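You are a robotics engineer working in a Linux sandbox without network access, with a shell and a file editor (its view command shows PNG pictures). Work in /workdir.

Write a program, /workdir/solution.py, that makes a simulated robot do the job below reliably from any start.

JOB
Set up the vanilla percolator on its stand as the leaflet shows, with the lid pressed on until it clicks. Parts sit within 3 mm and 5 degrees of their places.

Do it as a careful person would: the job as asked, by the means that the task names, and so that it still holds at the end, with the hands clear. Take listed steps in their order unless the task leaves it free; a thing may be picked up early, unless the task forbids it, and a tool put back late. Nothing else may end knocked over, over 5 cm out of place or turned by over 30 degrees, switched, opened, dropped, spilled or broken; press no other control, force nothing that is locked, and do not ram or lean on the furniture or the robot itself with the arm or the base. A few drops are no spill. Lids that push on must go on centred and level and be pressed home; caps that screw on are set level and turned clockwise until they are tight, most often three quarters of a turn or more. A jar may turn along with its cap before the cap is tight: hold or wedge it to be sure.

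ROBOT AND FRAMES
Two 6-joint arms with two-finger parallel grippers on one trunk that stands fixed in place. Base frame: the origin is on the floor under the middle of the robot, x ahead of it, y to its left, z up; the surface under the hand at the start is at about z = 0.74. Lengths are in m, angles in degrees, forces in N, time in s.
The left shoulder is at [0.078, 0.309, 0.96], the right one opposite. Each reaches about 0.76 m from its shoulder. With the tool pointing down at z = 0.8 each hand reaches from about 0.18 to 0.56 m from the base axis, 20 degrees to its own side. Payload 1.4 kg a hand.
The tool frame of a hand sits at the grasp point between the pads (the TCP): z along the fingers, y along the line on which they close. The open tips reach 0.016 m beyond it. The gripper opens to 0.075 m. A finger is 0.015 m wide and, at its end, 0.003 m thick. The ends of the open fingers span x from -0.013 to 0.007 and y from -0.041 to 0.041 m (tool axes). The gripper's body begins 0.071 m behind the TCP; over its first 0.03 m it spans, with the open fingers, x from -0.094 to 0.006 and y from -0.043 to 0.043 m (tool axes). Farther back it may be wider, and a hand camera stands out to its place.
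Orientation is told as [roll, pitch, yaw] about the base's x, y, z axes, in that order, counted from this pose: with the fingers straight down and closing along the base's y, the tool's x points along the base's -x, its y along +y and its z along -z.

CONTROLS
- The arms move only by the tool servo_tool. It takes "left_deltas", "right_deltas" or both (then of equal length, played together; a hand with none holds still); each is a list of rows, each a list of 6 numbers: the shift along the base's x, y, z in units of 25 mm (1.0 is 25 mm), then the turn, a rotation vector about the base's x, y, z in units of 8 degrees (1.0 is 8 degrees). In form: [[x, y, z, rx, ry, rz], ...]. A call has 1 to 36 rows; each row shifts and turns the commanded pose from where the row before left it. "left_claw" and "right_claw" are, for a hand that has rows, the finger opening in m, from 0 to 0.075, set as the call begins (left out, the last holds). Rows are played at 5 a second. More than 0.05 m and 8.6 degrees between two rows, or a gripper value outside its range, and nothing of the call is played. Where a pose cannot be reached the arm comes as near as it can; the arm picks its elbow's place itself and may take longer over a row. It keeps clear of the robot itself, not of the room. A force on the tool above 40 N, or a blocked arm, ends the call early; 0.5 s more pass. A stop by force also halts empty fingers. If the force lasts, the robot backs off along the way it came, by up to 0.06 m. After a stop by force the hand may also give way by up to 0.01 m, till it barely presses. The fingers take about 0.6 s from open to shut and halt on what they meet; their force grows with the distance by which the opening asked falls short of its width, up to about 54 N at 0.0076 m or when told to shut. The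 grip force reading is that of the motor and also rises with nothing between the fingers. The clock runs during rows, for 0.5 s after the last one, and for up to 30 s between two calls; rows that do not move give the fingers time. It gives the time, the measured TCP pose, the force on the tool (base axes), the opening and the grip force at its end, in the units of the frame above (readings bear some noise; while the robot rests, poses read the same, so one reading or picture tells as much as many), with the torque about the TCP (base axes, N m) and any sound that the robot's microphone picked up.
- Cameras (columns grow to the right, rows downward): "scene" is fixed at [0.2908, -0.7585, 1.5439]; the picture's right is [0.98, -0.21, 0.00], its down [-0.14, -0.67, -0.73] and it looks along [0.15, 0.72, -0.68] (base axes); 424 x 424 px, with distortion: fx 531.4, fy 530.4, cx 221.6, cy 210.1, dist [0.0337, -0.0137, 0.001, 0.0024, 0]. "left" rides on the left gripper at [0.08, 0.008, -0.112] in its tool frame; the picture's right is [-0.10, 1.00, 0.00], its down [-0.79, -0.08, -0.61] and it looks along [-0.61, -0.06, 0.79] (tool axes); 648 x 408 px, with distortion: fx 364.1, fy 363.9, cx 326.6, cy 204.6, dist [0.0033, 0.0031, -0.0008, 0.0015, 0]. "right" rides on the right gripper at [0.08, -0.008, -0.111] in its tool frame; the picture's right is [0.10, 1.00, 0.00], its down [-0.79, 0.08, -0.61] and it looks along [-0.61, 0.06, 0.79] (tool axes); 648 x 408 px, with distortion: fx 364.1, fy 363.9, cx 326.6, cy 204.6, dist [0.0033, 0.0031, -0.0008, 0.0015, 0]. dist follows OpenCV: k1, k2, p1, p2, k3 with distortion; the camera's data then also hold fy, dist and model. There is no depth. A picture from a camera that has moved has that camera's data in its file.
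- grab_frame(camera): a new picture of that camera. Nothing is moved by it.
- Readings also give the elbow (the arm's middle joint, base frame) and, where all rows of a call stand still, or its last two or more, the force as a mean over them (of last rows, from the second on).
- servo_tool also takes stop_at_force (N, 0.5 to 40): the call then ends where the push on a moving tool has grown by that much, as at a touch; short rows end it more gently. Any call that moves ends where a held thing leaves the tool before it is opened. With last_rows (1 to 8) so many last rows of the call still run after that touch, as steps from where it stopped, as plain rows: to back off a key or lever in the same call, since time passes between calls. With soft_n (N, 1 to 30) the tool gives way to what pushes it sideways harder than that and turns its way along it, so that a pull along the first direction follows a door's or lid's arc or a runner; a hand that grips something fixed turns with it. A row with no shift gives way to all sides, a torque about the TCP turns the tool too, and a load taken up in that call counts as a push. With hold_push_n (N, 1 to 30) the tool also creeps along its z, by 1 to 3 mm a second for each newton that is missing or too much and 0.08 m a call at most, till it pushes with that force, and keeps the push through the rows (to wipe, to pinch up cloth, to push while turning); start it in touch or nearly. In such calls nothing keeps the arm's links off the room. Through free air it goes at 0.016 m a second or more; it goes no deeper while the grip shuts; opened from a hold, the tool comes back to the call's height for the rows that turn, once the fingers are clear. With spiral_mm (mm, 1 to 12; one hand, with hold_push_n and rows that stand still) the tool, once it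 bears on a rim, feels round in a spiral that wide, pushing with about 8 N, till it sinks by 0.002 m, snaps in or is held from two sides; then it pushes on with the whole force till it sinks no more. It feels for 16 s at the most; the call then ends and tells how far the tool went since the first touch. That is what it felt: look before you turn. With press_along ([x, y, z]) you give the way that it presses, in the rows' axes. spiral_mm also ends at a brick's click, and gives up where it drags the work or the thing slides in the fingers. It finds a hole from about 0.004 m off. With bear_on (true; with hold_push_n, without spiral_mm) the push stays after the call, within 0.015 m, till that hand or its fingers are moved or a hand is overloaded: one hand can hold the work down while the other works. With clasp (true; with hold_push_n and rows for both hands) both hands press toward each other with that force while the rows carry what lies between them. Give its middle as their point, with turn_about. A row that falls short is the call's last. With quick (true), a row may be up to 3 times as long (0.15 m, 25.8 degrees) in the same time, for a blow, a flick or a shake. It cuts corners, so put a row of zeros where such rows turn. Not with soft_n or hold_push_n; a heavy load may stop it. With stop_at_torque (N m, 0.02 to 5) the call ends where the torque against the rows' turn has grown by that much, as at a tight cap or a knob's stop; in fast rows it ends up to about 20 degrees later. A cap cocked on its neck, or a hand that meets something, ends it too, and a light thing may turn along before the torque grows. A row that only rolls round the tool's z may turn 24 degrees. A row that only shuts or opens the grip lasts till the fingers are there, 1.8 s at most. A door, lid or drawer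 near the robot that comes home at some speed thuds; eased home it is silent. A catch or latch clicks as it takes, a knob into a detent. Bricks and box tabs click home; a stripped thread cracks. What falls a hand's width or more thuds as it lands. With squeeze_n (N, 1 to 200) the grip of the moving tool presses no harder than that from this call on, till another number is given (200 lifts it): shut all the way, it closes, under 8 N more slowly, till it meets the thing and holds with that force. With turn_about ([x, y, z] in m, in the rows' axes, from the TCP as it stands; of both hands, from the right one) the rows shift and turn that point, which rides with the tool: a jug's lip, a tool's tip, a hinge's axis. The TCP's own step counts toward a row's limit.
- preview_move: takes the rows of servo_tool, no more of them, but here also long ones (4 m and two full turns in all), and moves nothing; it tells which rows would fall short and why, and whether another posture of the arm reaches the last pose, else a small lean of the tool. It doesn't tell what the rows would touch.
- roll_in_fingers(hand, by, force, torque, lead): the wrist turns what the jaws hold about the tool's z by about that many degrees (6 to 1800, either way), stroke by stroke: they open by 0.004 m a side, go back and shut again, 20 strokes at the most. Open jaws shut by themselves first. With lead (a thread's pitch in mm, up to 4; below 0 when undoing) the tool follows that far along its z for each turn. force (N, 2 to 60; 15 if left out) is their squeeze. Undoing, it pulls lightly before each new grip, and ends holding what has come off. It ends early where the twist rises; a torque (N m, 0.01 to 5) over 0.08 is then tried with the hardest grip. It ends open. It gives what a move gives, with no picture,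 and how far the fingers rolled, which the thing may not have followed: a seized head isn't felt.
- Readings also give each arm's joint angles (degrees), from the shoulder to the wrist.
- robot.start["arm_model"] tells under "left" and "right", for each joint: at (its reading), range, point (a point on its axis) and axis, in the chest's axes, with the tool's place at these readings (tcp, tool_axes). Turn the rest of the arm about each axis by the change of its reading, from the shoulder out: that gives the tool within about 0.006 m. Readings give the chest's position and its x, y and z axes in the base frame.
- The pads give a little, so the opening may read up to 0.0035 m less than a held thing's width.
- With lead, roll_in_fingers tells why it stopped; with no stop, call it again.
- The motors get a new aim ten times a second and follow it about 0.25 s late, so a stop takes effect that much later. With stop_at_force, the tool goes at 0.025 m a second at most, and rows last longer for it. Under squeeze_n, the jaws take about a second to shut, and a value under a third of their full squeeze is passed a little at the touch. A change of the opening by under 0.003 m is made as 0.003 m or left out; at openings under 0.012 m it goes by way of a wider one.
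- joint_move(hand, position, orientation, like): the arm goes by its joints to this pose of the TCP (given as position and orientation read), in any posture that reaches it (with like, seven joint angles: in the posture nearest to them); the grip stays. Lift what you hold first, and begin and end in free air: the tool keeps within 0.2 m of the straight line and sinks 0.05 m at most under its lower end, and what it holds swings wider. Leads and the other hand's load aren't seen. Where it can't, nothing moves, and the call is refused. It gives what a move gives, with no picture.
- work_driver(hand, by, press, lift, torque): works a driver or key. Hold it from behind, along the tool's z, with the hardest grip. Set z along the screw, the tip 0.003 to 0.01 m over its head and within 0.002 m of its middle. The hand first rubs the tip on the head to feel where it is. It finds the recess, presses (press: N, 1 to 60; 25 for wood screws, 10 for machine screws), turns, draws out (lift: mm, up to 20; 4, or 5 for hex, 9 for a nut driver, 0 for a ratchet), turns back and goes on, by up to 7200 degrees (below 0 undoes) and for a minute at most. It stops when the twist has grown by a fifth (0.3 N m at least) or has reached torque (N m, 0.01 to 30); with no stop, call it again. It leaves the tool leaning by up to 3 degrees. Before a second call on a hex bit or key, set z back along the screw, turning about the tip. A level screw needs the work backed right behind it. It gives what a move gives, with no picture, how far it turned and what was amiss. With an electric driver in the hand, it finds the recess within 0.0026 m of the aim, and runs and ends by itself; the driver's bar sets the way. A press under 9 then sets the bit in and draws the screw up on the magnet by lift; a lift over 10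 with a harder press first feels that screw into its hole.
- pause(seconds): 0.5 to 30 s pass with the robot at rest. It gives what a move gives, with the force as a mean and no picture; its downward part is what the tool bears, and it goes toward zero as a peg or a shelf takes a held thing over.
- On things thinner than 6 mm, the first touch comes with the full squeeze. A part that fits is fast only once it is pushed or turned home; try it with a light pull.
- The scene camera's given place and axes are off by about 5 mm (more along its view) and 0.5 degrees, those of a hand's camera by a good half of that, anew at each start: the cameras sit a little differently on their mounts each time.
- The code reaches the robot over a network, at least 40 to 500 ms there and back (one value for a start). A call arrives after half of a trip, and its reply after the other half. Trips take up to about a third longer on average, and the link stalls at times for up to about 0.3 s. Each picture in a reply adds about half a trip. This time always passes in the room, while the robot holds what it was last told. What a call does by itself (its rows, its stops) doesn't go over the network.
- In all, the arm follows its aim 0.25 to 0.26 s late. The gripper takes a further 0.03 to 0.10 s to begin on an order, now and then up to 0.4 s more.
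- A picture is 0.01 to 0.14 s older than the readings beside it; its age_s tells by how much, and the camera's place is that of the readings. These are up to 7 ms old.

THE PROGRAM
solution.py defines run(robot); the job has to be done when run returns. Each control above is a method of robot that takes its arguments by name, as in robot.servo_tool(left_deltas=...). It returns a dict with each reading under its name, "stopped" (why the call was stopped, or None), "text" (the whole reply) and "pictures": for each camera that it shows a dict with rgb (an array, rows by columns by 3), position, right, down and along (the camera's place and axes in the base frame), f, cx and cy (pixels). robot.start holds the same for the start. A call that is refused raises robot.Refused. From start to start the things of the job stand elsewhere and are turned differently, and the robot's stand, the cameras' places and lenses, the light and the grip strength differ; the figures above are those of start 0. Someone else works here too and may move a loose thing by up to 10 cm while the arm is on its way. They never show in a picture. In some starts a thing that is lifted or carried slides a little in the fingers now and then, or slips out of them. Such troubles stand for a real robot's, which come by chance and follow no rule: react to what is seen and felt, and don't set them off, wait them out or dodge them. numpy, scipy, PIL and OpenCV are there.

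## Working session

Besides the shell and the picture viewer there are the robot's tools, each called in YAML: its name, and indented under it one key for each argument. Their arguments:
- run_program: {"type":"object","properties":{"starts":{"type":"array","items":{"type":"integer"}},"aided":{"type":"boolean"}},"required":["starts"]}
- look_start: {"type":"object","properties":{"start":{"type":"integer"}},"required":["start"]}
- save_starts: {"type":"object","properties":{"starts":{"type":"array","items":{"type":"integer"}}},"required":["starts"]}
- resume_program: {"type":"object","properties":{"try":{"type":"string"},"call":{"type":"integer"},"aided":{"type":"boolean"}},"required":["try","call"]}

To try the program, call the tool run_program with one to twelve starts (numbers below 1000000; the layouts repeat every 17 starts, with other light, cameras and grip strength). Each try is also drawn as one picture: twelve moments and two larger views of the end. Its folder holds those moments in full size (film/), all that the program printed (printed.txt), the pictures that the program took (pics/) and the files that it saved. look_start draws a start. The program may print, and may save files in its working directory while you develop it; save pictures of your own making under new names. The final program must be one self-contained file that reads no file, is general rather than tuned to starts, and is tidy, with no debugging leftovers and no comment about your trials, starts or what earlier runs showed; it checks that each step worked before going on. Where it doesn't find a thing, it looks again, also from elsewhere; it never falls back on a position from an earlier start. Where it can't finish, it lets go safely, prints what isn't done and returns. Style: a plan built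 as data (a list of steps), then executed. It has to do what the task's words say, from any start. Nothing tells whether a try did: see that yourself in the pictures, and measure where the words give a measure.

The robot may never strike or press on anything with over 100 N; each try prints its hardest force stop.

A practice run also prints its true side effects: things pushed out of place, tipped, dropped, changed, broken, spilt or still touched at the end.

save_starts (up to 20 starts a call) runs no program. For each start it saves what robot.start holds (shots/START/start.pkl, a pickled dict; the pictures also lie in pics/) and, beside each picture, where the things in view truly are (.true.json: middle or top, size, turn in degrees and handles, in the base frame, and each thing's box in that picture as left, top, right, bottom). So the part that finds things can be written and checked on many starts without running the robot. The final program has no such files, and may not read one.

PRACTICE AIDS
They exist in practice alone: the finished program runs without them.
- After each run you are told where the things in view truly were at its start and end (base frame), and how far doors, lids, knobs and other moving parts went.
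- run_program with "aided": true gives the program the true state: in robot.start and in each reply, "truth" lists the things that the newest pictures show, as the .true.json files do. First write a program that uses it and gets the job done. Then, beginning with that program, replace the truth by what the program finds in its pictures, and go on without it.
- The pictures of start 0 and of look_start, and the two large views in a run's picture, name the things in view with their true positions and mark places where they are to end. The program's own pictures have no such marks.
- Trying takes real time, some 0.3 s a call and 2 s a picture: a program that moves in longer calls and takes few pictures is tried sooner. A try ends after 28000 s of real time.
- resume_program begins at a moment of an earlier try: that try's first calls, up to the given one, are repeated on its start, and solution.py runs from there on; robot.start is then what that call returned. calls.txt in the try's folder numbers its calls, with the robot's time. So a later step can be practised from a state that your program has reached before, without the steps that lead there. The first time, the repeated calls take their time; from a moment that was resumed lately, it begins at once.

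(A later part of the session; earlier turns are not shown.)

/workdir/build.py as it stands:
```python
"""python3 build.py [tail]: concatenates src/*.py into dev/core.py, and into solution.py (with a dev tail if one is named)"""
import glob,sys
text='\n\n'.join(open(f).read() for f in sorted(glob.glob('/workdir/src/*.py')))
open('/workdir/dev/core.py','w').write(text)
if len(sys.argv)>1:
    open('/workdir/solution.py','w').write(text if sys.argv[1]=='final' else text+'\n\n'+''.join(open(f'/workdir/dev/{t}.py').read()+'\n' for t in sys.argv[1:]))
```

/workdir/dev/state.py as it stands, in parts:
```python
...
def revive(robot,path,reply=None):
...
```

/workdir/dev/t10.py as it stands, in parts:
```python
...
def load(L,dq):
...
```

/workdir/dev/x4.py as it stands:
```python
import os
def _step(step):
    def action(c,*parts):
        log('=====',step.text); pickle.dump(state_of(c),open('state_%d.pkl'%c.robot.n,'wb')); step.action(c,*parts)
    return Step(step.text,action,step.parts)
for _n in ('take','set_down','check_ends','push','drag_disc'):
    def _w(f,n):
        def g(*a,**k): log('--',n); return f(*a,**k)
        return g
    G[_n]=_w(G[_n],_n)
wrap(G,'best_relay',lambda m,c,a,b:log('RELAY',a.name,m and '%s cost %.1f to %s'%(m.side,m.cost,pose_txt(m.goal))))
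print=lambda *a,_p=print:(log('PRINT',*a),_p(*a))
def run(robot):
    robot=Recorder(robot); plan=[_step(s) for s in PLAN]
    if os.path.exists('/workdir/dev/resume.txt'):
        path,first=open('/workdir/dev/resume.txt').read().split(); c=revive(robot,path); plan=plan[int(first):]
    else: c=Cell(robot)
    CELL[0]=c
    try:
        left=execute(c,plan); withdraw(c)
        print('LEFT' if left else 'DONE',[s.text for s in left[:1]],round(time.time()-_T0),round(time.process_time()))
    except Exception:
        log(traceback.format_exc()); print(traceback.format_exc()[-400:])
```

resume_program:
  try: "022_start89"
  call: 304
  aided: true

```text
start 89: the program crashed; ended at 569 s after 0 calls; force stops 0; side effects: none; picture: runs/036_start89/film.png
truly, at the start (base frame, m): receiving beaker middle [0.397, 0.077, 0.776], turned 32.0 degrees; bridge plate middle [0.59, 0.11, 0.76], turned -90.0 degrees; percolator body middle [0.349, 0.161, 0.767], turned -96.0 degrees; stemmed sieve middle [0.415, -0.184, 0.789], turned 66.0 degrees; vanilla basket middle [0.414, -0.462, 0.762], turned 8.0 degrees; spreader disc middle [0.646, -0.07, 0.754], turned -147.0 degrees; percolator lid middle [0.602, -0.343, 0.776], turned 39.0 degrees; percolator stand middle [0.51, -0.09, 0.799], turned -90.0 degrees; percolator board middle [0.53, -0.09, 0.76], turned -90.0 degrees; cheesecloth middle [0.58, 0.409, 0.768], its own corners [[0.564, 0.39, 0.749], [0.523, 0.301, 0.744], [0.556, 0.473, 0.77], [0.62, 0.557, 0.741]], 21% lying open; tape dispenser middle [0.3, -0.65, 0.936], turned 90.0 degrees
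truly, at the end (base frame, m): receiving beaker middle [0.511, -0.09, 0.792], turned -4.0 degrees; bridge plate middle [0.51, -0.09, 0.839], turned -90.0 degrees; percolator body middle [0.51, -0.089, 0.859], turned 157.0 degrees; percolator lid middle [0.511, -0.089, 0.924], turned 62.0 degrees; percolator stand middle [0.51, -0.09, 0.799], turned -90.0 degrees; percolator board middle [0.53, -0.09, 0.76], turned -90.0 degrees; percolator leaflet middle [0.799, -0.142, 0.873], turned -88.0 degrees; cheesecloth middle [0.58, 0.409, 0.768], its own corners [[0.564, 0.39, 0.749], [0.523, 0.301, 0.744], [0.556, 0.473, 0.77], [0.62, 0.557, 0.741]], 21% lying open
truly, parts that move: stapler arm turns from 0 (shut) to 9 (open) degrees: -0 at the start, -0 to -0 on the way, -0 at the end
Traceback (most recent call last):
  File "solution.py", line 2542, in run
    path,first=open('/workdir/dev/resume.txt').read().split(); c=revive(robot,path); plan=plan[int(first):]
    ^^^^^^^^^^
ValueError: too many values to unpack (expected 2)
```

resume_program:
  try: "025_start112"
  call: 280
  aided: true

```text
start 112: the program crashed; ended at 533 s after 0 calls; force stops 0; side effects: none; picture: runs/037_start112/film.png
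truly, at the start (base frame, m): receiving beaker middle [0.489, 0.046, 0.776], turned -90.0 degrees; bridge plate middle [0.59, 0.06, 0.76], turned -90.0 degrees; percolator body middle [0.426, 0.258, 0.767], turned 167.0 degrees; stemmed sieve middle [0.423, -0.306, 0.789], turned -140.0 degrees; vanilla basket middle [0.413, -0.397, 0.78], turned 80.0 degrees; spreader disc middle [0.621, -0.273, 0.754], turned 71.0 degrees; percolator lid middle [0.618, -0.419, 0.776], turned 123.0 degrees; tape dispenser middle [0.3, -0.7, 0.936], turned 90.0 degrees; cheesecloth middle [0.58, 0.359, 0.768], its own corners [[0.564, 0.34, 0.749], [0.523, 0.251, 0.744], [0.556, 0.423, 0.77], [0.62, 0.507, 0.741]], 21% lying open; stapler arm middle [0.51, -0.709, 0.941], turned to -0.0 degrees (shut 0.0, open 9.0); stapler middle [0.51, -0.71, 0.916], turned 80.0 degrees
truly, at the end (base frame, m): receiving beaker middle [0.509, -0.14, 0.792], turned -123.0 degrees; bridge plate middle [0.51, -0.14, 0.839], turned -90.0 degrees; percolator body middle [0.51, -0.14, 0.859], turned -19.0 degrees; percolator lid middle [0.51, -0.14, 0.924], turned 153.0 degrees; percolator stand middle [0.51, -0.14, 0.799], turned -90.0 degrees; percolator board middle [0.53, -0.14, 0.76], turned -90.0 degrees; percolator leaflet middle [0.795, -0.103, 0.873], turned -90.0 degrees; cheesecloth middle [0.58, 0.359, 0.768], its own corners [[0.564, 0.34, 0.749], [0.523, 0.251, 0.744], [0.556, 0.423, 0.77], [0.62, 0.507, 0.741]], 21% lying open
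truly, parts that move: stapler arm turns from 0 (shut) to 9 (open) degrees: -0 at the start, -0 to -0 on the way, -0 at the end
Traceback (most recent call last):
  File "solution.py", line 2542, in run
    path,first=open('/workdir/dev/resume.txt').read().split(); c=revive(robot,path); plan=plan[int(first):]
    ^^^^^^^^^^
ValueError: too many values to unpack (expected 2)
```

resume_program:
  try: "025_start115"
  call: 294
  aided: true

```text
start 115: the program crashed; ended at 561 s after 0 calls; force stops 0; side effects: none; picture: runs/038_start115/film.png
truly, at the start (base frame, m): receiving beaker middle [0.456, 0.294, 0.773], turned -32.0 degrees; bridge plate middle [0.59, 0.16, 0.76], turned -90.0 degrees; percolator body middle [0.445, 0.136, 0.793], turned -57.0 degrees; stemmed sieve middle [0.407, 0.044, 0.789], turned 153.0 degrees; vanilla basket middle [0.434, -0.404, 0.761], turned -4.0 degrees; spreader disc middle [0.507, -0.162, 0.754], turned -116.0 degrees; percolator lid middle [0.601, -0.326, 0.776], turned -159.0 degrees; tape dispenser middle [0.3, -0.6, 0.936], turned 90.0 degrees; stapler middle [0.51, -0.61, 0.916], turned 80.0 degrees; stapler arm middle [0.51, -0.609, 0.941], turned to -0.0 degrees (shut 0.0, open 9.0); cheesecloth middle [0.58, 0.459, 0.768], its own corners [[0.564, 0.44, 0.749], [0.523, 0.351, 0.744], [0.556, 0.523, 0.77], [0.62, 0.607, 0.741]], 21% lying open
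truly, at the end (base frame, m): receiving beaker middle [0.51, -0.039, 0.792], turned -124.0 degrees; bridge plate middle [0.51, -0.04, 0.839], turned -90.0 degrees; percolator body middle [0.511, -0.041, 0.859], turned -75.0 degrees; percolator lid middle [0.511, -0.041, 0.924], turned -124.0 degrees; percolator stand middle [0.51, -0.04, 0.799], turned -90.0 degrees; percolator board middle [0.53, -0.04, 0.76], turned -90.0 degrees; percolator leaflet middle [0.799, -0.029, 0.873], turned -93.0 degrees; cheesecloth middle [0.58, 0.459, 0.768], its own corners [[0.564, 0.44, 0.749], [0.523, 0.351, 0.744], [0.556, 0.523, 0.77], [0.62, 0.607, 0.741]], 21% lying open
truly, parts that move: stapler arm turns from 0 (shut) to 9 (open) degrees: -0 at the start, -0 to -0 on the way, -0 at the end
Traceback (most recent call last):
  File "solution.py", line 2542, in run
    path,first=open('/workdir/dev/resume.txt').read().split(); c=revive(robot,path); plan=plan[int(first):]
    ^^^^^^^^^^
ValueError: too many values to unpack (expected 2)
```

```bash
cd /workdir; python3 - <<'EOF'
s=open('/workdir/dev/x4.py').read()
old="""        path,first=open('/workdir/dev/resume.txt').read().split(); c=revive(robot,path); plan=plan[int(first):]"""
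assert old in s
s=s.replace(old,"""        _,path,first=next(l.split() for l in open('/workdir/dev/resume.txt') if os.getcwd().endswith('start'+l.split()[0])); c=revive(robot,path); plan=plan[int(first):]""")
open('/workdir/dev/x4.py','w').write(s)
EOF
python3 build.py state rec log x4 x11
```

```text
(no output)
```

resume_program:
  try: "022_start89"
  call: 304
  aided: true

```text
start 89: the program ran to its end; ended at 819 s after 159 calls; force stops 0; side effects: none; picture: runs/039_start89/film.png
truly, at the start (base frame, m): receiving beaker middle [0.397, 0.077, 0.776], turned 32.0 degrees; bridge plate middle [0.59, 0.11, 0.76], turned -90.0 degrees; percolator body middle [0.349, 0.161, 0.767], turned -96.0 degrees; stemmed sieve middle [0.415, -0.184, 0.789], turned 66.0 degrees; vanilla basket middle [0.414, -0.462, 0.762], turned 8.0 degrees; spreader disc middle [0.646, -0.07, 0.754], turned -147.0 degrees; percolator lid middle [0.602, -0.343, 0.776], turned 39.0 degrees; percolator stand middle [0.51, -0.09, 0.799], turned -90.0 degrees; percolator board middle [0.53, -0.09, 0.76], turned -90.0 degrees; cheesecloth middle [0.58, 0.409, 0.768], its own corners [[0.564, 0.39, 0.749], [0.523, 0.301, 0.744], [0.556, 0.473, 0.77], [0.62, 0.557, 0.741]], 21% lying open; tape dispenser middle [0.3, -0.65, 0.936], turned 90.0 degrees
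truly, at the end (base frame, m): receiving beaker middle [0.512, -0.09, 0.792], turned -4.0 degrees; bridge plate middle [0.512, -0.089, 0.839], turned -90.0 degrees; percolator body middle [0.512, -0.089, 0.859], turned 157.0 degrees; percolator lid middle [0.512, -0.089, 0.922], turned 63.0 degrees; tape dispenser middle [0.3, -0.65, 0.936], turned 90.0 degrees; cheesecloth middle [0.58, 0.409, 0.768], its own corners [[0.564, 0.39, 0.749], [0.523, 0.301, 0.744], [0.556, 0.473, 0.77], [0.62, 0.557, 0.741]], 21% lying open; percolator stand middle [0.511, -0.09, 0.799], turned -90.0 degrees; stapler middle [0.51, -0.66, 0.916], turned 80.0 degrees; stapler arm middle [0.51, -0.659, 0.941], turned to -0.0 degrees (shut 0.0, open 9.0); percolator board middle [0.531, -0.09, 0.76], turned -90.0 degrees
truly, parts that move: stapler arm turns from 0 (shut) to 9 (open) degrees: -0 at the start, -0 to -0 on the way, -0 at the end
Trying to press the lid till it clicks: the right hand was stopped.
Trying to press the lid till it clicks: the right hand was stopped.
Trying to press the lid till it clicks: the right hand was stopped.
Trying to press the lid till it clicks: the right hand was stopped.
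Trying to press the lid till it clicks: the right hand was stopped.
Trying to press the lid till it clicks: the right hand was stopped.
Trying to press the lid till it clicks: the right hand was stopped.
Trying to press the lid till it clicks: the right hand was stopped.
Trying to press the lid till it clicks: the right hand was stopped.
Trying to press the lid till it clicks: the right hand was stopped.
LEFT ['press the lid till it clicks'] 384 2
```

resume_program:
  try: "025_start112"
  call: 280
  aided: true

```text
start 112: the program ran to its end; ended at 703 s after 101 calls; force stops 0; side effects: none; picture: runs/040_start112/film.png
truly, at the start (base frame, m): receiving beaker middle [0.489, 0.046, 0.776], turned -90.0 degrees; bridge plate middle [0.59, 0.06, 0.76], turned -90.0 degrees; percolator body middle [0.426, 0.258, 0.767], turned 167.0 degrees; stemmed sieve middle [0.423, -0.306, 0.789], turned -140.0 degrees; vanilla basket middle [0.413, -0.397, 0.78], turned 80.0 degrees; spreader disc middle [0.621, -0.273, 0.754], turned 71.0 degrees; percolator lid middle [0.618, -0.419, 0.776], turned 123.0 degrees; tape dispenser middle [0.3, -0.7, 0.936], turned 90.0 degrees; cheesecloth middle [0.58, 0.359, 0.768], its own corners [[0.564, 0.34, 0.749], [0.523, 0.251, 0.744], [0.556, 0.423, 0.77], [0.62, 0.507, 0.741]], 21% lying open; stapler arm middle [0.51, -0.709, 0.941], turned to -0.0 degrees (shut 0.0, open 9.0); stapler middle [0.51, -0.71, 0.916], turned 80.0 degrees
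truly, at the end (base frame, m): receiving beaker middle [0.51, -0.14, 0.792], turned -123.0 degrees; bridge plate middle [0.511, -0.14, 0.839], turned -90.0 degrees; percolator body middle [0.512, -0.139, 0.859], turned -19.0 degrees; percolator lid middle [0.512, -0.139, 0.922], turned 153.0 degrees; cheesecloth middle [0.58, 0.359, 0.768], its own corners [[0.564, 0.34, 0.749], [0.523, 0.251, 0.744], [0.556, 0.423, 0.77], [0.62, 0.507, 0.741]], 21% lying open; percolator stand middle [0.511, -0.14, 0.799], turned -90.0 degrees; tape dispenser middle [0.3, -0.7, 0.936], turned 90.0 degrees; percolator board middle [0.53, -0.14, 0.76], turned -90.0 degrees; stapler middle [0.51, -0.71, 0.916], turned 80.0 degrees; stapler arm middle [0.51, -0.709, 0.941], turned to -0.0 degrees (shut 0.0, open 9.0)
truly, parts that move: stapler arm turns from 0 (shut) to 9 (open) degrees: -0 at the start, -0 to -0 on the way, -0 at the end
Trying to press the lid till it clicks: the right hand was stopped.
Trying to press the lid till it clicks: the right hand was stopped.
Trying to press the lid till it clicks: the right hand was stopped.
Trying to press the lid till it clicks: the right hand was stopped.
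Trying to press the lid till it clicks: the right hand was stopped.
Giving up: the body is out of its seat.
LEFT ['check the percolator'] 246 2
```

resume_program:
  try: "025_start115"
  call: 294
  aided: true

```text
start 115: the program ran to its end; ended at 646 s after 42 calls; force stops 0; side effects: none; picture: runs/041_start115/film.png
truly, at the start (base frame, m): receiving beaker middle [0.456, 0.294, 0.773], turned -32.0 degrees; bridge plate middle [0.59, 0.16, 0.76], turned -90.0 degrees; percolator body middle [0.445, 0.136, 0.793], turned -57.0 degrees; stemmed sieve middle [0.407, 0.044, 0.789], turned 153.0 degrees; vanilla basket middle [0.434, -0.404, 0.761], turned -4.0 degrees; spreader disc middle [0.507, -0.162, 0.754], turned -116.0 degrees; percolator lid middle [0.601, -0.326, 0.776], turned -159.0 degrees; tape dispenser middle [0.3, -0.6, 0.936], turned 90.0 degrees; stapler middle [0.51, -0.61, 0.916], turned 80.0 degrees; stapler arm middle [0.51, -0.609, 0.941], turned to -0.0 degrees (shut 0.0, open 9.0); cheesecloth middle [0.58, 0.459, 0.768], its own corners [[0.564, 0.44, 0.749], [0.523, 0.351, 0.744], [0.556, 0.523, 0.77], [0.62, 0.607, 0.741]], 21% lying open
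truly, at the end (base frame, m): receiving beaker middle [0.51, -0.039, 0.792], turned -124.0 degrees; bridge plate middle [0.511, -0.04, 0.839], turned -90.0 degrees; percolator body middle [0.511, -0.041, 0.859], turned -75.0 degrees; percolator lid middle [0.511, -0.041, 0.922], turned -125.0 degrees; tape dispenser middle [0.3, -0.6, 0.936], turned 90.0 degrees; cheesecloth middle [0.58, 0.459, 0.768], its own corners [[0.564, 0.44, 0.749], [0.523, 0.351, 0.744], [0.556, 0.523, 0.77], [0.62, 0.607, 0.741]], 21% lying open; stapler middle [0.51, -0.61, 0.916], turned 80.0 degrees; stapler arm middle [0.51, -0.609, 0.941], turned to -0.0 degrees (shut 0.0, open 9.0); percolator stand middle [0.51, -0.04, 0.799], turned -90.0 degrees; percolator board middle [0.53, -0.04, 0.76], turned -90.0 degrees
truly, parts that move: stapler arm turns from 0 (shut) to 9 (open) degrees: -0 at the start, -0 to -0 on the way, -0 at the end
Trying to press the lid till it clicks: the right hand was stopped.
DONE [] 106 1
```

```bash
cd /workdir; for r in $(ls -d runs/* | tail -3); do echo == $r; grep -B1 -A12 -e "-- push" $r/log.txt | cut -c1-130; done
```

```text
== runs/039_start89
#7 t584 r press_lid n5 [-10.7 -4.5 210.2] lag [ 2.1 -3.8 7.5] F [6.0, 1.5, 5.6] w28.2 
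-- push
#8 t585 r bear n4 [-10.1 -6.9 210.0] lag [ 3.3 -0.7 14.2] F [2.5, 2.1, 4.1] w28.2 
#9 t586 r bear n4 [-10.1 -6.5 209.1] lag [ 7.0 -1.4 27.4] F [1.0, 0.7, 7.7] w28.2 
#10 t588 r bear n4 [-10.6 -6.2 208.2] lag [10.4 -0.5 40.5] F [2.0, 0.9, 11.9] w28.2 
#11 t590 r bear n4 [-11.2 -6.7 206.8] lag [13.7 0.8 53.0] F [0.7, 0.7, 15.4] w28.2 
#12 t591 r bear n4 [-10.6 -4.8 206.2] lag [17.7 2.5 65.9] F [-3.4, -1.2, 16.9] w28.2  heard: snap
#13 t593 r bear n4 [ -9.9 -5.9 205.6] lag [23.0 4.0 78.7] F [-4.8, -2.4, 20.3] w28.2 
#14 t594 r bear n4 [-10.6 -6.9 203.4] lag [27.6 5.5 89.7] F [-1.0, -0.4, 25.8] w28.2 
#15 t596 r bear n4 [-11.2 -5.3 198.2] lag [32.0 6.8 97.5] F [-4.9, -2.7, 26.7] w28.2 
TROUBLE the right hand was stopped
#16 t598 r bear n4 [ -8.5 -5.5 208.7] lag [0.0 0.0 0.0] F [1.7, 1.4, 4.1] w28.2 STOP stopped in row 4 (right hand): the arm was bl
#17 t599 r press_lid n4 [-13.7 -6.5 223.2] lag [-2.3 -1.9 -9.1] F [-3.2, -2.3, -1.3] w28.2 
PRINT Trying to press the lid till it clicks: the right hand was stopped.
--
#23 t608 r press_lid n5 [-11.6 -3.7 209.0] lag [-2.1 -1.6 -7.7] F [2.9, 0.1, 1.8] w28.2 
-- push
#24 t610 r bear n4 [-11.7 -4.3 208.0] lag [ 2.5 1.0 13.3] F [-1.3, -0.9, 5.8] w28.2 
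#25 t611 r bear n4 [-12.1 -4.1 207.1] lag [ 5.1 3.0 26.7] F [-1.8, -1.3, 9.6] w28.2 
#26 t612 r bear n4 [-12.1 -4.6 206.2] lag [ 8.6 4.5 39.8] F [-0.6, 0.1, 14.5] w28.2 
#27 t614 r bear n4 [-11.6 -4.9 206.0] lag [12.8 6.3 53.3] F [-5.6, -2.0, 15.9] w28.2 
#28 t616 r bear n4 [-11.6 -5.3 205.2] lag [17.0 8.2 66.2] F [-2.4, -0.9, 22.7] w28.2 
#29 t617 r bear n4 [-13.2 -5.0 203.1] lag [19.9 10.2 77.3] F [-3.6, -2.5, 25.5] w28.2 
#30 t619 r bear n4 [-13.1 -5.1 198.2] lag [22.4 10.9 85.6] F [-4.5, -1.6, 28.7] w28.2 
TROUBLE the right hand was stopped
#31 t620 r bear n4 [-11.3 -3.6 208.7] lag [0.0 0.0 0.0] F [4.0, 1.2, 4.0] w28.4 STOP stopped in row 4 (right hand): the arm was bl
#32 t622 r press_lid n4 [-13.2 -6.2 223.7] lag [-1.7 -1.7 -8.6] F [6.7, 2.9, 2.4] w28.2 
PRINT Trying to press the lid till it clicks: the right hand was stopped.
===== press the lid till it clicks
--
#38 t631 r press_lid n5 [-11.6 -4.3 209.2] lag [-2.3 -0.7 -9.1] F [2.6, 0.2, 2.6] w28.2 
-- push
#39 t632 r bear n4 [-11.9 -4.4 207.8] lag [ 2.3 1.5 13.0] F [0.1, -0.2, 6.3] w28.2 
#40 t634 r bear n4 [-12.0 -4.5 207.4] lag [ 5.2 3.2 26.8] F [0.6, 0.6, 11.0] w28.2 
#41 t636 r bear n4 [-11.9 -4.5 206.7] lag [ 8.8 5.1 40.0] F [-2.3, -0.9, 13.8] w28.2 
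#42 t637 r bear n4 [-12.0 -4.7 205.9] lag [12.5 7.1 53.0] F [-4.1, -2.2, 17.0] w28.2 
#43 t639 r bear n4 [-11.9 -5.1 205.3] lag [16.7 9.0 66.0] F [-5.8, -1.5, 20.4] w28.2 
#44 t640 r bear n4 [-12.3 -5.2 203.0] lag [21.0 11.4 77.0] F [-5.2, -3.0, 23.6] w28.2 
#45 t642 r bear n4 [-13.0 -5.8 198.1] lag [25.2 13.4 85.2] F [-5.6, -3.1, 26.6] w28.2 
TROUBLE the right hand was stopped
#46 t644 r bear n4 [-12.0 -4.0 208.5] lag [0.0 0.0 0.0] F [4.1, 2.1, 3.4] w28.2 STOP stopped in row 4 (right hand): the arm was bl
#47 t645 r press_lid n4 [-13.2 -5.6 224.1] lag [-1.7 -1.1 -8.2] F [-3.7, -1.4, -1.0] w28.2 
PRINT Trying to press the lid till it clicks: the right hand was stopped.
===== press the lid till it clicks
--
#54 t655 r press_lid n5 [-12.2 -4.5 209.2] lag [-2.2 -1.2 -9.1] F [3.0, 0.9, 2.7] w28.4 
-- push
#55 t657 r bear n4 [-12.0 -5.1 208.0] lag [ 2.9 1.0 13.1] F [-0.5, 0.1, 7.1] w28.2 
#56 t658 r bear n4 [-12.3 -4.9 207.1] lag [ 5.7 3.1 26.4] F [-4.0, -1.8, 8.2] w28.2 
#57 t660 r bear n4 [-12.4 -4.9 206.5] lag [ 9.0 5.2 39.9] F [-3.5, -0.7, 13.7] w28.2 
#58 t662 r bear n4 [-12.0 -5.5 205.8] lag [13.4 6.8 52.9] F [-6.1, -2.3, 16.3] w28.2 
#59 t663 r bear n4 [-12.2 -5.6 205.3] lag [17.5 9.1 65.9] F [-4.7, -1.6, 20.4] w28.2 
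#60 t664 r bear n4 [-13.0 -6.1 203.0] lag [21.4 11.2 77.0] F [-5.5, -2.2, 23.7] w28.2 
#61 t666 r bear n4 [-14.2 -4.5 198.0] lag [24.0 13.7 85.1] F [-5.2, -2.2, 27.8] w28.2 
TROUBLE the right hand was stopped
#62 t668 r bear n4 [-12.7 -3.5 208.4] lag [0.0 0.0 0.0] F [2.8, 1.1, 3.4] w28.4 STOP stopped in row 4 (right hand): the arm was bl
#63 t670 r press_lid n5 [-12.7 -6.3 221.2] lag [ -1.2 -1.8 -11.1] F [2.3, 1.5, 1.4] w28.2 
PRINT Trying to press the lid till it clicks: the right hand was stopped.
===== press the lid till it clicks
--
#69 t678 r press_lid n5 [-11.2 -4.9 209.3] lag [-0.4 -1.9 -8.7] F [6.4, 3.2, 3.6] w28.2 
-- push
#70 t680 r bear n4 [-11.5 -5.2 207.8] lag [ 2.3 1.3 12.8] F [1.4, 0.6, 8.4] w28.2 
#71 t682 r bear n4 [-11.8 -3.8 207.1] lag [ 5.0 4.4 26.4] F [-7.7, -3.6, 7.5] w28.2 
#72 t683 r bear n4 [-11.1 -6.5 206.3] lag [ 9.2 3.7 39.5] F [-6.9, -3.7, 12.3] w28.2 
#73 t685 r bear n4 [-11.5 -5.2 206.0] lag [12.5 6.4 53.0] F [-1.8, -0.6, 18.8] w28.2 
#74 t686 r bear n4 [-11.3 -6.1 205.6] lag [17.0 7.8 66.1] F [-3.0, -0.9, 22.0] w28.2 
#75 t688 r bear n4 [-12.7 -5.9 203.4] lag [20.2 10.4 77.3] F [-5.0, -2.4, 24.0] w28.2 
#76 t689 r bear n4 [-12.4 -6.5 198.3] lag [23.5 11.3 85.4] F [-3.5, -1.7, 28.1] w28.2 
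TROUBLE the right hand was stopped
#77 t691 r bear n4 [-11.7 -4.3 208.7] lag [0.0 0.0 0.0] F [5.5, 1.6, 6.3] w28.4 STOP stopped in row 4 (right hand): the arm was bl
#78 t693 r press_lid n4 [-12.8 -5.8 223.1] lag [-1.3 -1.3 -9.1] F [6.9, 4.0, 1.5] w28.2 
PRINT Trying to press the lid till it clicks: the right hand was stopped.
===== press the lid till it clicks
--
#85 t703 r press_lid n5 [-11.8 -5.1 209.1] lag [-1.4 -0.9 -9.7] F [3.2, 1.6, 2.6] w28.4 
-- push
#86 t705 r bear n4 [-12.1 -4.8 207.9] lag [ 2.4 1.9 13.1] F [-2.4, -1.4, 5.9] w28.2 
#87 t706 r bear n4 [-12.4 -4.2 207.3] lag [ 5.2 4.4 26.8] F [0.3, 0.0, 11.9] w28.2 
#88 t708 r bear n4 [-12.0 -5.0 206.6] lag [ 9.1 5.6 40.1] F [-2.4, -1.6, 14.2] w28.2 
#89 t709 r bear n4 [-12.0 -5.2 205.8] lag [13.0 7.7 53.0] F [-4.3, -1.8, 16.4] w28.2 
#90 t711 r bear n4 [-12.6 -5.2 205.3] lag [16.7 10.1 66.0] F [-5.0, -2.2, 20.7] w28.2 
#91 t712 r bear n4 [-12.4 -6.1 202.4] lag [21.7 11.8 76.5] F [-6.8, -3.5, 23.4] w28.2 
#92 t714 r bear n4 [-13.3 -6.0 198.0] lag [25.6 14.4 85.2] F [-5.9, -2.6, 28.8] w28.2 
TROUBLE the right hand was stopped
#93 t716 r bear n4 [-11.8 -4.6 208.6] lag [0.0 0.0 0.0] F [5.9, 2.4, 6.4] w28.4 STOP stopped in row 4 (right hand): the arm was bl
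#94 t717 r press_lid n4 [-13.6 -5.6 222.7] lag [-2.2 -1.1 -9.5] F [5.4, 2.8, 1.2] w28.2 
PRINT Trying to press the lid till it clicks: the right hand was stopped.
===== press the lid till it clicks
--
#100 t726 r press_lid n5 [-11.1 -5.5 208.9] lag [-1.4 -2.6 -8.8] F [4.7, 2.4, 4.7] w28.2 
-- push
#101 t728 r bear n4 [-11.6 -4.9 208.0] lag [ 2.2 2.2 13.4] F [-0.2, -0.8, 7.5] w28.2 
#102 t729 r bear n4 [-11.7 -4.9 207.2] lag [ 5.2 3.9 26.8] F [-5.5, -2.6, 8.4] w28.2 
#103 t731 r bear n4 [-11.5 -5.6 206.5] lag [ 8.9 5.2 40.2] F [-3.7, -0.3, 13.7] w28.2 
#104 t732 r bear n4 [-11.4 -5.9 205.9] lag [12.8 7.0 53.3] F [-3.1, -2.5, 18.1] w28.2 
#105 t734 r bear n4 [-11.9 -5.4 205.3] lag [16.6 9.8 66.2] F [-4.6, -2.7, 20.1] w28.2 
#106 t735 r bear n4 [-12.6 -5.5 201.7] lag [20.7 12.1 76.0] F [-4.6, -2.1, 24.4] w28.2 
#107 t737 r bear n4 [-12.8 -6.7 198.0] lag [24.4 13.4 85.5] F [-7.0, -2.1, 25.5] w28.2 
TROUBLE the right hand was stopped
#108 t739 r bear n4 [-11.0 -5.3 208.8] lag [0.0 0.0 0.0] F [7.5, 3.7, 5.3] w28.4 STOP stopped in row 4 (right hand): the arm was b
#109 t740 r press_lid n4 [-13.7 -5.6 220.5] lag [ -2.3 -1.1 -11.7] F [-3.5, -0.5, -0.5] w28.2 
PRINT Trying to press the lid till it clicks: the right hand was stopped.
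===== press the lid till it clicks
--
#115 t749 r press_lid n5 [-11.0 -4.2 209.1] lag [-1.3 -1.3 -9.8] F [3.9, 1.2, 2.9] w28.2 
-- push
#116 t751 r bear n4 [-11.0 -4.4 208.4] lag [ 2.6 1.4 13.8] F [5.6, 2.2, 10.0] w28.2 
#117 t752 r bear n4 [-10.9 -5.1 207.0] lag [ 5.8 2.5 26.6] F [-4.8, -1.9, 8.6] w28.2 
#118 t754 r bear n4 [-10.8 -5.4 206.3] lag [ 9.3 4.2 39.9] F [-4.3, -1.1, 12.4] w28.2 
#119 t755 r bear n4 [-10.9 -5.5 205.8] lag [13.1 6.3 53.1] F [-6.9, -2.5, 15.5] w28.2 
#120 t757 r bear n4 [-11.1 -5.1 205.2] lag [17.2 9.0 66.2] F [-3.9, -1.9, 21.5] w28.2 
#121 t758 r bear n4 [-12.0 -6.6 203.2] lag [21.0 10.0 77.5] F [-2.1, 0.0, 27.1] w28.2 
#122 t760 r bear n4 [-12.8 -4.7 198.0] lag [22.8 10.6 85.5] F [-4.5, -2.5, 27.1] w28.2 
TROUBLE the right hand was stopped
#123 t762 r bear n4 [-10.3 -4.7 208.9] lag [0.0 0.0 0.0] F [8.0, 3.4, 6.6] w28.2 STOP stopped in row 4 (right hand): the arm was b
#124 t763 r press_lid n4 [-14.2 -5.3 222.0] lag [ -2.8 -0.8 -10.2] F [-4.0, -2.0, -2.6] w28.2 
PRINT Trying to press the lid till it clicks: the right hand was stopped.
===== press the lid till it clicks
--
#133 t776 r press_lid n5 [-12.0 -4.7 209.0] lag [-2.0 -1.7 -8.4] F [2.8, 1.7, 2.8] w28.2 
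-- push
#134 t777 r bear n4 [-12.0 -5.1 207.8] lag [ 2.8 1.4 13.2] F [-1.2, -1.2, 5.5] w28.2 
#135 t779 r bear n4 [-12.3 -5.1 207.2] lag [ 5.7 3.3 26.8] F [-2.2, -1.1, 9.9] w28.2 
#136 t780 r bear n4 [-12.3 -5.2 206.7] lag [ 9.4 5.2 40.3] F [-2.4, -1.0, 15.1] w28.2 
#137 t782 r bear n4 [-12.2 -5.3 205.8] lag [13.4 7.4 53.2] F [-3.2, -0.4, 17.5] w28.2 
#138 t784 r bear n4 [-12.6 -6.0 204.6] lag [17.5 9.1 65.5] F [-1.1, -0.4, 23.4] w28.2 
#139 t785 r bear n4 [-13.4 -6.0 202.1] lag [21.1 11.1 76.4] F [-4.2, -2.1, 26.0] w28.2 
#140 t786 r bear n4 [-13.9 -5.5 198.0] lag [23.5 12.5 85.3] F [-4.2, -2.4, 27.3] w28.2 
TROUBLE the right hand was stopped
#141 t788 r bear n4 [-12.3 -4.2 208.5] lag [0.0 0.0 0.0] F [6.2, 2.7, 6.3] w28.2 STOP stopped in row 4 (right hand): the arm was b
#142 t790 r press_lid n4 [-13.7 -5.0 223.3] lag [-2.2 -0.5 -9.0] F [-4.4, -1.9, -2.3] w28.2 
PRINT Trying to press the lid till it clicks: the right hand was stopped.
===== press the lid till it clicks
--
#149 t800 r press_lid n5 [-12.1 -5.2 209.2] lag [-1.8 -1.5 -9.3] F [3.2, 1.7, 2.5] w28.2 
-- push
#150 t802 r bear n4 [-12.2 -5.6 207.9] lag [ 2.5 1.2 13.1] F [-0.6, 0.3, 6.5] w28.2 
#151 t803 r bear n4 [-12.2 -6.3 207.1] lag [ 5.5 2.2 26.4] F [-7.0, -3.1, 7.1] w28.2 
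#152 t805 r bear n4 [-12.5 -5.8 206.8] lag [ 8.6 4.6 40.0] F [-1.9, -0.4, 14.9] w28.2 
#153 t806 r bear n4 [-12.4 -5.7 206.0] lag [12.4 6.8 52.9] F [-2.7, -0.3, 18.6] w28.2 
#154 t808 r bear n4 [-12.2 -6.7 205.3] lag [16.8 8.1 65.7] F [-1.5, -0.1, 23.3] w28.2 
#155 t809 r bear n4 [-13.8 -6.4 203.1] lag [19.6 10.3 76.8] F [-2.9, -1.7, 26.7] w28.2 
#156 t811 r bear n4 [-13.8 -6.3 198.3] lag [21.9 11.2 85.1] F [-5.5, -3.1, 28.1] w28.2 
TROUBLE the right hand was stopped
#157 t812 r bear n4 [-12.8 -4.9 208.5] lag [0.0 0.0 0.0] F [4.4, 1.7, 6.5] w28.2 STOP stopped in row 4 (right hand): the arm was b
#158 t814 r press_lid n4 [-12.1 -6.1 223.0] lag [-0.6 -1.6 -9.3] F [7.9, 4.7, 3.9] w28.2 
PRINT Trying to press the lid till it clicks: the right hand was stopped.
#159 t819 r travel n18 [-212.6 -240.4 200.6] lag [ -1.1 -0.8 -11.1] F [1.2, 1.3, -0.6] w28.2 
== runs/040_start112
#7 t547 r press_lid n4 [-12.4 -4.6 209.8] lag [1.9 2.1 3.3] F [4.9, 1.7, 5.3] w28.3 
-- push
#8 t549 r bear n4 [-11.9 -4.9 208.9] lag [ 3.2 1.3 12.6] F [-7.4, -2.1, 2.0] w28.3 
#9 t550 r bear n4 [-12.0 -4.3 208.4] lag [ 6.4 3.5 25.5] F [-4.1, -1.2, 7.5] w28.3 
#10 t552 r bear n4 [-12.1 -4.4 207.7] lag [ 9.9 5.4 37.9] F [-0.8, 0.2, 13.0] w28.3 
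#11 t553 r bear n4 [-12.9 -4.4 206.7] lag [13.2 7.3 49.8] F [-1.4, -0.4, 15.7] w28.3 
#12 t555 r bear n4 [-12.1 -5.3 205.7] lag [18.4 8.5 61.5] F [-1.8, -0.6, 19.8] w28.3  heard: snap
#13 t556 r bear n4 [-12.5 -4.4 205.2] lag [22.7 11.6 73.5] F [-5.8, -1.3, 20.5] w28.3 
#14 t558 r bear n4 [-13.5 -4.8 201.8] lag [26.8 13.6 82.4] F [-2.4, -0.6, 27.6] w28.3 
#15 t559 r bear n4 [-13.5 -5.2 198.2] lag [31.7 15.5 90.7] F [-4.5, -1.1, 29.3] w28.3 
TROUBLE the right hand was stopped
#16 t561 r bear n4 [-12.2 -3.6 208.3] lag [0.0 0.0 0.0] F [0.8, 0.5, 1.2] w28.3 STOP stopped in row 4 (right hand): the arm was bl
#17 t563 r press_lid n4 [-13.2 -5.9 221.6] lag [ -1.1 -1.3 -10.5] F [-8.6, -2.3, -3.8] w28.3 
PRINT Trying to press the lid till it clicks: the right hand was stopped.
--
#23 t571 r press_lid n4 [-12.8 -5.3 208.6] lag [-2.2 -2.2 -8.4] F [2.3, 0.8, 1.4] w28.3 
-- push
#24 t573 r bear n4 [-12.6 -6.0 207.7] lag [ 2.9 0.9 12.5] F [-3.7, -1.5, 5.0] w28.3 
#25 t574 r bear n4 [-12.5 -6.0 207.2] lag [ 6.0 2.4 25.3] F [-0.7, 0.1, 12.3] w28.3 
#26 t576 r bear n4 [-12.5 -5.9 206.4] lag [ 9.5 4.2 37.5] F [-4.2, -1.9, 12.4] w28.3 
#27 t577 r bear n4 [-12.6 -5.5 205.9] lag [13.2 6.4 49.9] F [-0.8, 0.6, 19.1] w28.3 
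#28 t579 r bear n4 [-12.4 -6.2 205.5] lag [17.7 7.7 62.1] F [-3.7, -1.2, 20.9] w28.3 
#29 t580 r bear n4 [-13.7 -6.0 202.8] lag [20.8 10.0 71.9] F [-4.2, -0.8, 24.9] w28.3 
#30 t582 r bear n4 [-13.7 -7.0 198.2] lag [25.8 11.2 79.5] F [-4.0, -0.8, 28.9] w28.3 
TROUBLE the right hand was stopped
#31 t584 r bear n4 [-12.3 -5.4 208.5] lag [0.0 0.0 0.0] F [4.4, 1.8, 4.3] w28.3 STOP stopped in row 4 (right hand): the arm was bl
#32 t586 r press_lid n4 [-14.0 -4.9 222.8] lag [-1.9 -0.3 -9.3] F [-3.4, -1.3, -2.1] w28.3 
PRINT Trying to press the lid till it clicks: the right hand was stopped.
===== press the lid till it clicks
--
#38 t594 r press_lid n4 [-11.8 -5.7 208.6] lag [-2.0 -1.5 -9.7] F [1.4, 0.5, 2.8] w28.3 
-- push
#39 t596 r bear n4 [-11.9 -5.6 207.7] lag [ 2.6 1.6 12.5] F [-1.7, 0.4, 6.6] w28.3 
#40 t597 r bear n4 [-11.9 -5.3 207.0] lag [ 5.6 3.4 25.2] F [-1.6, -1.2, 9.8] w28.3 
#41 t599 r bear n4 [-12.3 -5.2 206.3] lag [ 8.7 5.2 37.4] F [-3.2, -0.9, 13.9] w28.3 
#42 t600 r bear n4 [-11.8 -6.1 206.1] lag [13.0 6.2 50.2] F [-1.2, 1.0, 19.0] w28.3 
#43 t602 r bear n4 [-11.9 -5.8 205.4] lag [17.1 8.4 62.2] F [-4.8, -1.6, 22.3] w28.3 
#44 t603 r bear n4 [-12.2 -6.1 201.8] lag [21.3 10.3 71.1] F [-5.4, -0.2, 24.7] w28.3 
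#45 t605 r bear n4 [-12.9 -6.5 198.4] lag [25.5 12.1 79.9] F [-3.0, 0.1, 29.2] w28.3 
TROUBLE the right hand was stopped
#46 t607 r bear n4 [-12.6 -4.4 207.9] lag [0.0 0.0 0.0] F [-0.2, 1.5, 2.6] w28.3 STOP stopped in row 4 (right hand): the arm was b
#47 t608 r press_lid n5 [-12.6 -5.0 223.9] lag [-0.5 -0.4 -8.2] F [-2.8, -2.1, -1.7] w28.3 
PRINT Trying to press the lid till it clicks: the right hand was stopped.
===== press the lid till it clicks
--
#53 t617 r press_lid n4 [-12.5 -4.6 209.2] lag [-1.1 -0.9 -7.1] F [7.8, 2.6, 4.0] w28.3 
-- push
#54 t619 r bear n4 [-12.2 -5.1 207.8] lag [ 3.0 1.0 12.1] F [-0.9, -0.6, 6.0] w28.3 
#55 t620 r bear n4 [-12.5 -4.9 206.9] lag [ 5.8 2.9 24.5] F [0.0, 0.4, 10.7] w28.3 
#56 t622 r bear n4 [-12.5 -5.2 206.5] lag [ 9.2 4.3 37.1] F [0.0, -1.1, 13.8] w28.3 
#57 t623 r bear n4 [-12.2 -6.0 206.3] lag [13.3 5.4 49.8] F [0.2, 0.8, 19.5] w28.3 
#58 t625 r bear n4 [-12.4 -5.3 205.3] lag [17.3 8.1 61.6] F [-5.6, -1.3, 19.2] w28.3 
#59 t626 r bear n4 [-13.2 -6.0 203.5] lag [21.1 9.6 72.2] F [-4.2, -0.5, 24.2] w28.3 
#60 t628 r bear n4 [-13.5 -6.0 198.4] lag [24.9 10.9 79.4] F [-3.6, -1.2, 28.7] w28.3 
#61 t630 r bear n4 [-13.3 -6.6 197.8] lag [28.6 11.1 90.8] F [-8.8, -1.4, 29.5] w28.3 
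TROUBLE the right hand was stopped
#62 t630 r bear n4 [-12.7 -4.8 208.3] lag [0.0 0.0 0.0] F [2.7, 1.0, 2.2] w28.3 STOP stopped in row 1 (right hand): the arm was bl
#63 t632 r press_lid n4 [-13.3 -6.1 219.3] lag [ -1.3 -1.5 -12.7] F [-1.9, -0.4, -3.1] w28.3 
PRINT Trying to press the lid till it clicks: the right hand was stopped.
--
#68 t639 r press_lid n4 [-13.1 -4.8 208.4] lag [-1.4 -0.8 -6.2] F [2.6, 0.5, 4.4] w28.3 
-- push
#69 t641 r bear n4 [-13.1 -5.0 207.7] lag [ 2.2 1.1 12.7] F [-0.2, 0.5, 7.4] w28.3 
#70 t642 r bear n4 [-12.8 -5.8 207.1] lag [ 5.2 1.8 25.2] F [-4.0, -1.1, 9.3] w28.3 
#71 t644 r bear n4 [-13.3 -4.9 206.6] lag [ 7.8 4.3 37.6] F [-1.8, 0.5, 15.0] w28.3 
#72 t645 r bear n4 [-12.8 -5.9 206.0] lag [11.8 5.0 49.8] F [-2.2, -1.4, 18.5] w28.3 
#73 t647 r bear n4 [-13.5 -4.7 205.5] lag [15.0 8.1 62.0] F [-2.5, -1.1, 22.2] w28.3 
#74 t648 r bear n4 [-13.6 -6.4 203.1] lag [19.1 8.4 72.0] F [-4.2, -0.6, 24.8] w28.3 
#75 t650 r bear n4 [-14.7 -4.6 198.3] lag [21.9 11.1 79.6] F [-1.2, -1.5, 29.3] w28.3 
#76 t652 r bear n4 [-14.1 -5.8 198.0] lag [25.4 12.0 91.4] F [-4.5, -2.2, 31.5] w28.3 
TROUBLE the right hand was stopped
#77 t653 r bear n4 [-13.2 -5.4 208.4] lag [0.0 0.0 0.0] F [4.9, 1.7, 6.0] w28.3 STOP stopped in row 3 (right hand): the arm was bl
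#78 t654 r press_lid n4 [-13.3 -5.1 218.6] lag [ -1.2 -0.5 -13.5] F [2.7, 1.3, 1.0] w28.3 
PRINT Trying to press the lid till it clicks: the right hand was stopped.
--
#83 t662 r press_lid n4 [-12.1 -4.8 208.4] lag [-1.2 -0.5 -8.9] F [3.3, 1.1, 3.0] w28.3 
-- push
#84 t663 r bear n4 [-12.2 -4.1 207.7] lag [ 2.3 2.1 12.6] F [3.5, 1.3, 9.9] w28.3 
#85 t665 r bear n4 [-11.9 -4.8 207.3] lag [ 5.3 2.9 25.4] F [0.5, 0.5, 11.7] w28.3 
#86 t666 r bear n4 [-12.1 -5.4 206.5] lag [ 8.4 3.9 37.6] F [-1.8, -0.2, 14.5] w28.3 
#87 t668 r bear n4 [-12.2 -5.2 206.0] lag [11.8 5.9 50.1] F [-1.5, 0.3, 18.9] w28.3 
#88 t669 r bear n4 [-12.2 -5.0 205.5] lag [15.9 8.0 62.1] F [-1.8, 0.0, 21.9] w28.3 
#89 t671 r bear n4 [-13.2 -5.7 203.5] lag [19.1 9.3 72.7] F [-3.9, -1.0, 26.3] w28.3 
#90 t672 r bear n4 [-13.0 -5.9 198.4] lag [23.2 10.7 79.9] F [-7.8, -2.3, 26.8] w28.3 
#91 t674 r bear n4 [-13.1 -5.5 198.1] lag [27.0 12.4 91.7] F [-4.6, -1.7, 32.8] w28.3 
#92 t676 r bear n4 [-12.3 -3.7 207.7] lag [ 32.5 16.1 113.0] F [1.7, 1.3, 6.9] w28.3 
#93 t679 r bear n11 [ 13.2  8.4 298.0] lag [26.7 13.2 88.2] F [9.2, 2.3, 3.6] w28.3 
#94 t680 r press_lid n4 [ 13.3  6.9 325.0] lag [26.9 11.5 91.2] F [2.8, 1.4, 2.8] w28.3 
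===== check the percolator
== runs/041_start115
#6 t574 r press_lid n4 [-11.8 -7.4 209.2] lag [-1.8 0.3 9.7] F [1.8, -0.4, 5.3] w27.9 
-- push
#7 t576 r bear n4 [-13.5 -7.5 208.6] lag [ 4.3 2.7 16.9] F [0.2, 0.0, 3.4] w27.9 
#8 t577 r bear n4 [-13.8 -6.9 207.2] lag [ 9.6 6.2 32.4] F [0.1, 0.0, 7.9] w27.9 
#9 t579 r bear n4 [-14.7 -9.6 204.8] lag [13.7 7.2 45.8] F [-6.4, -3.5, 8.4] w27.9 
#10 t580 r bear n4 [-13.5 -6.8 204.1] lag [15.6 8.8 59.4] F [0.3, -0.5, 16.0] w27.9 
#11 t582 r bear n4 [-12.9 -7.1 202.4] lag [22.6 12.9 73.4] F [-4.0, -1.9, 16.6] w27.9  heard: snap
#12 t584 r bear n4 [-13.4 -6.7 200.7] lag [30.6 17.5 87.1] F [-1.1, -1.8, 21.1] w27.9 
#13 t585 r bear n4 [-14.0 -7.2 198.3] lag [37.4 22.0 99.2] F [-1.3, -1.2, 25.1] w27.9 
#14 t587 r bear n4 [-14.1 -7.0 192.5] lag [ 43.1 27.0 107.1] F [-2.8, -1.5, 27.3] w27.9 
TROUBLE the right hand was stopped
#15 t589 r bear n4 [-10.5 -7.2 207.7] lag [0.0 0.0 0.0] F [-0.5, -1.0, 1.9] w27.9 STOP stopped in row 4 (right hand): the arm was 
#16 t590 r press_lid n5 [-14.0 -9.9 216.2] lag [ -3.1 -1.5 -17.0] F [4.1, 2.8, 0.9] w27.9 
PRINT Trying to press the lid till it clicks: the right hand was stopped.
--
#24 t602 r press_lid n4 [-11.1 -8.3 208.8] lag [ -4.1 -0.4 -16.5] F [2.6, 1.7, 2.3] w27.9 
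-- push
#25 t604 r bear n4 [-11.5 -8.1 205.6] lag [ 5.8 3.0 14.4] F [-5.0, -2.5, 5.5] w27.9 
#26 t606 r bear n4 [-12.3 -7.0 204.4] lag [11.6 7.3 30.3] F [-4.7, -3.0, 9.5] w27.9 
#27 t607 r bear n4 [-11.6 -6.8 203.1] lag [18.5 12.0 45.5] F [-1.1, -0.9, 16.8] w27.9 
#28 t609 r bear n4 [-11.1 -7.4 201.7] lag [26.4 15.9 59.9] F [-4.8, -2.6, 18.5] w27.9 
#29 t610 r bear n4 [-12.7 -7.5 199.0] lag [33.0 19.8 72.6] F [-3.5, -1.0, 21.3] w27.9 
#30 t612 r bear n4 [-13.7 -7.9 193.4] lag [38.5 24.6 81.1] F [-4.9, -2.3, 23.1] w27.9 
#31 t614 r bear n4 [-12.9 -7.8 191.3] lag [42.2 29.5 92.8] F [-6.0, -2.7, 26.4] w27.9 
#32 t616 r bear n4 [ -7.8 -6.9 206.5] lag [ 53.0 35.1 123.0] F [2.2, 1.2, 8.6] w27.9 
#33 t617 r bear n4 [-12.7 -8.4 205.3] lag [ 65.0 42.4 134.5] F [1.1, 1.2, 9.1] w27.9 
#34 t620 r bear n11 [ 34.8 20.2 295.8] lag [43.4 25.6 95.7] F [6.4, 5.0, 4.3] w27.9 
#35 t622 r press_lid n4 [ 36.0 24.1 320.9] lag [43.9 29.2 97.7] F [-5.0, -4.0, -3.4] w27.9 
===== check the percolator
```

```bash
cd /workdir; python3 - <<'EOF'
import pickle
for run,ns in (('040_start112',(16,61,62,92,93)),('041_start115',(32,))):
    f=open(f'runs/{run}/rec.pkl','rb'); i=-1
    while i<max(ns):
        _,k,r=pickle.load(f); i+=1
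        if i in ns: print(run,i,[l for l in r['text'].splitlines() if not l.startswith(('left','right_','chest'))], [k for k in r if not k.startswith(('left_','right_'))], r['stopped'])
EOF
tail -8 runs/040_start112/log.txt | cut -c1-170
```

```text
040_start112 16 ['time: 561.2', "right joints allow a turn about the tool's z of: [120.0, -110.0]", 'stops so far: 1', 'stopped in row 4 (right hand): the arm was blocked (hand on something outside); the commanded pose is now the measured one'] ['stopped', 'text', 'time', "right joints allow a turn about the tool's z of", 'chest position', 'chest axes', 'stops so far', 'stopped in row 4 (right hand)', 'truth', 'pictures'] stopped in row 4 (right hand): the arm was blocked (hand on something outside); the commanded pose is now the measured one
040_start112 61 ['time: 629.6', "right joints allow a turn about the tool's z of: [120.0, -110.0]", 'stops so far: 3'] ['stopped', 'text', 'time', "right joints allow a turn about the tool's z of", 'chest position', 'chest axes', 'stops so far', 'truth', 'pictures'] None
040_start112 62 ['time: 630.5', "right joints allow a turn about the tool's z of: [120.0, -110.0]", 'stops so far: 4', 'stopped in row 1 (right hand): the arm was blocked (hand on something outside); the commanded pose is now the measured one'] ['stopped', 'text', 'time', "right joints allow a turn about the tool's z of", 'chest position', 'chest axes', 'stops so far', 'stopped in row 1 (right hand)', 'truth', 'pictures'] stopped in row 1 (right hand): the arm was blocked (hand on something outside); the commanded pose is now the measured one
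040_start112 92 ['time: 675.8', "right joints allow a turn about the tool's z of: [120.0, -110.0]", 'stops so far: 5'] ['stopped', 'text', 'time', "right joints allow a turn about the tool's z of", 'chest position', 'chest axes', 'stops so far', 'truth', 'pictures'] None
040_start112 93 ['time: 678.8', "right joints allow a turn about the tool's z of: [120.0, -110.0]", 'stops so far: 5'] ['stopped', 'text', 'time', "right joints allow a turn about the tool's z of", 'chest position', 'chest axes', 'stops so far', 'truth', 'pictures'] None
041_start115 32 ['time: 615.6', "right joints allow a turn about the tool's z of: [120.0, -120.0]", 'stops so far: 1'] ['stopped', 'text', 'time', "right joints allow a turn about the tool's z of", 'chest position', 'chest axes', 'stops so far', 'truth', 'pictures'] None
#96 t690 l travel n22 [-102.7  92.0 215.2] lag [ 0.2 -0.3 -5.0] F [-1.3, 2.2, 0.0] w74.9 
#98 t696 l travel n22 [-206.4 465.3 206.0] lag [ 3.8 -2.9 -6.0] F [1.9, 0.4, 1.4] w74.9 
#99 t699 r travel n11 [-109.1 -30.9 315.6] lag [27.4 11.6 91.5] F [1.6, -0.4, 0.6] w74.9 
  #100 sight_rest lid q0.79 m[97 45]/[113  57] [ 2.1 -0.1 146.2] tilt 0.9 moved [ 1.8 0.2 -0.9] 0.5deg ERR [ -79.3 -200.9  0.8] truetilt 0
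  #100 sight_rest body q0.64 m[75  0]/[108   0] [ 1.1 1.1 66.1] tilt 0.9 moved [ 1.0 1.8 -0.5] 1.2deg ERR [ -79.5 -200.4  -0.3] truetilt 0
PRINT Giving up: the body is out of its seat.
#101 t703 r travel n14 [-183.9 -179.7 304.3] lag [27.7 11.8 90.5] F [-0.6, 0.3, 0.8] w74.9 
PRINT LEFT ['check the percolator'] 246 2
```

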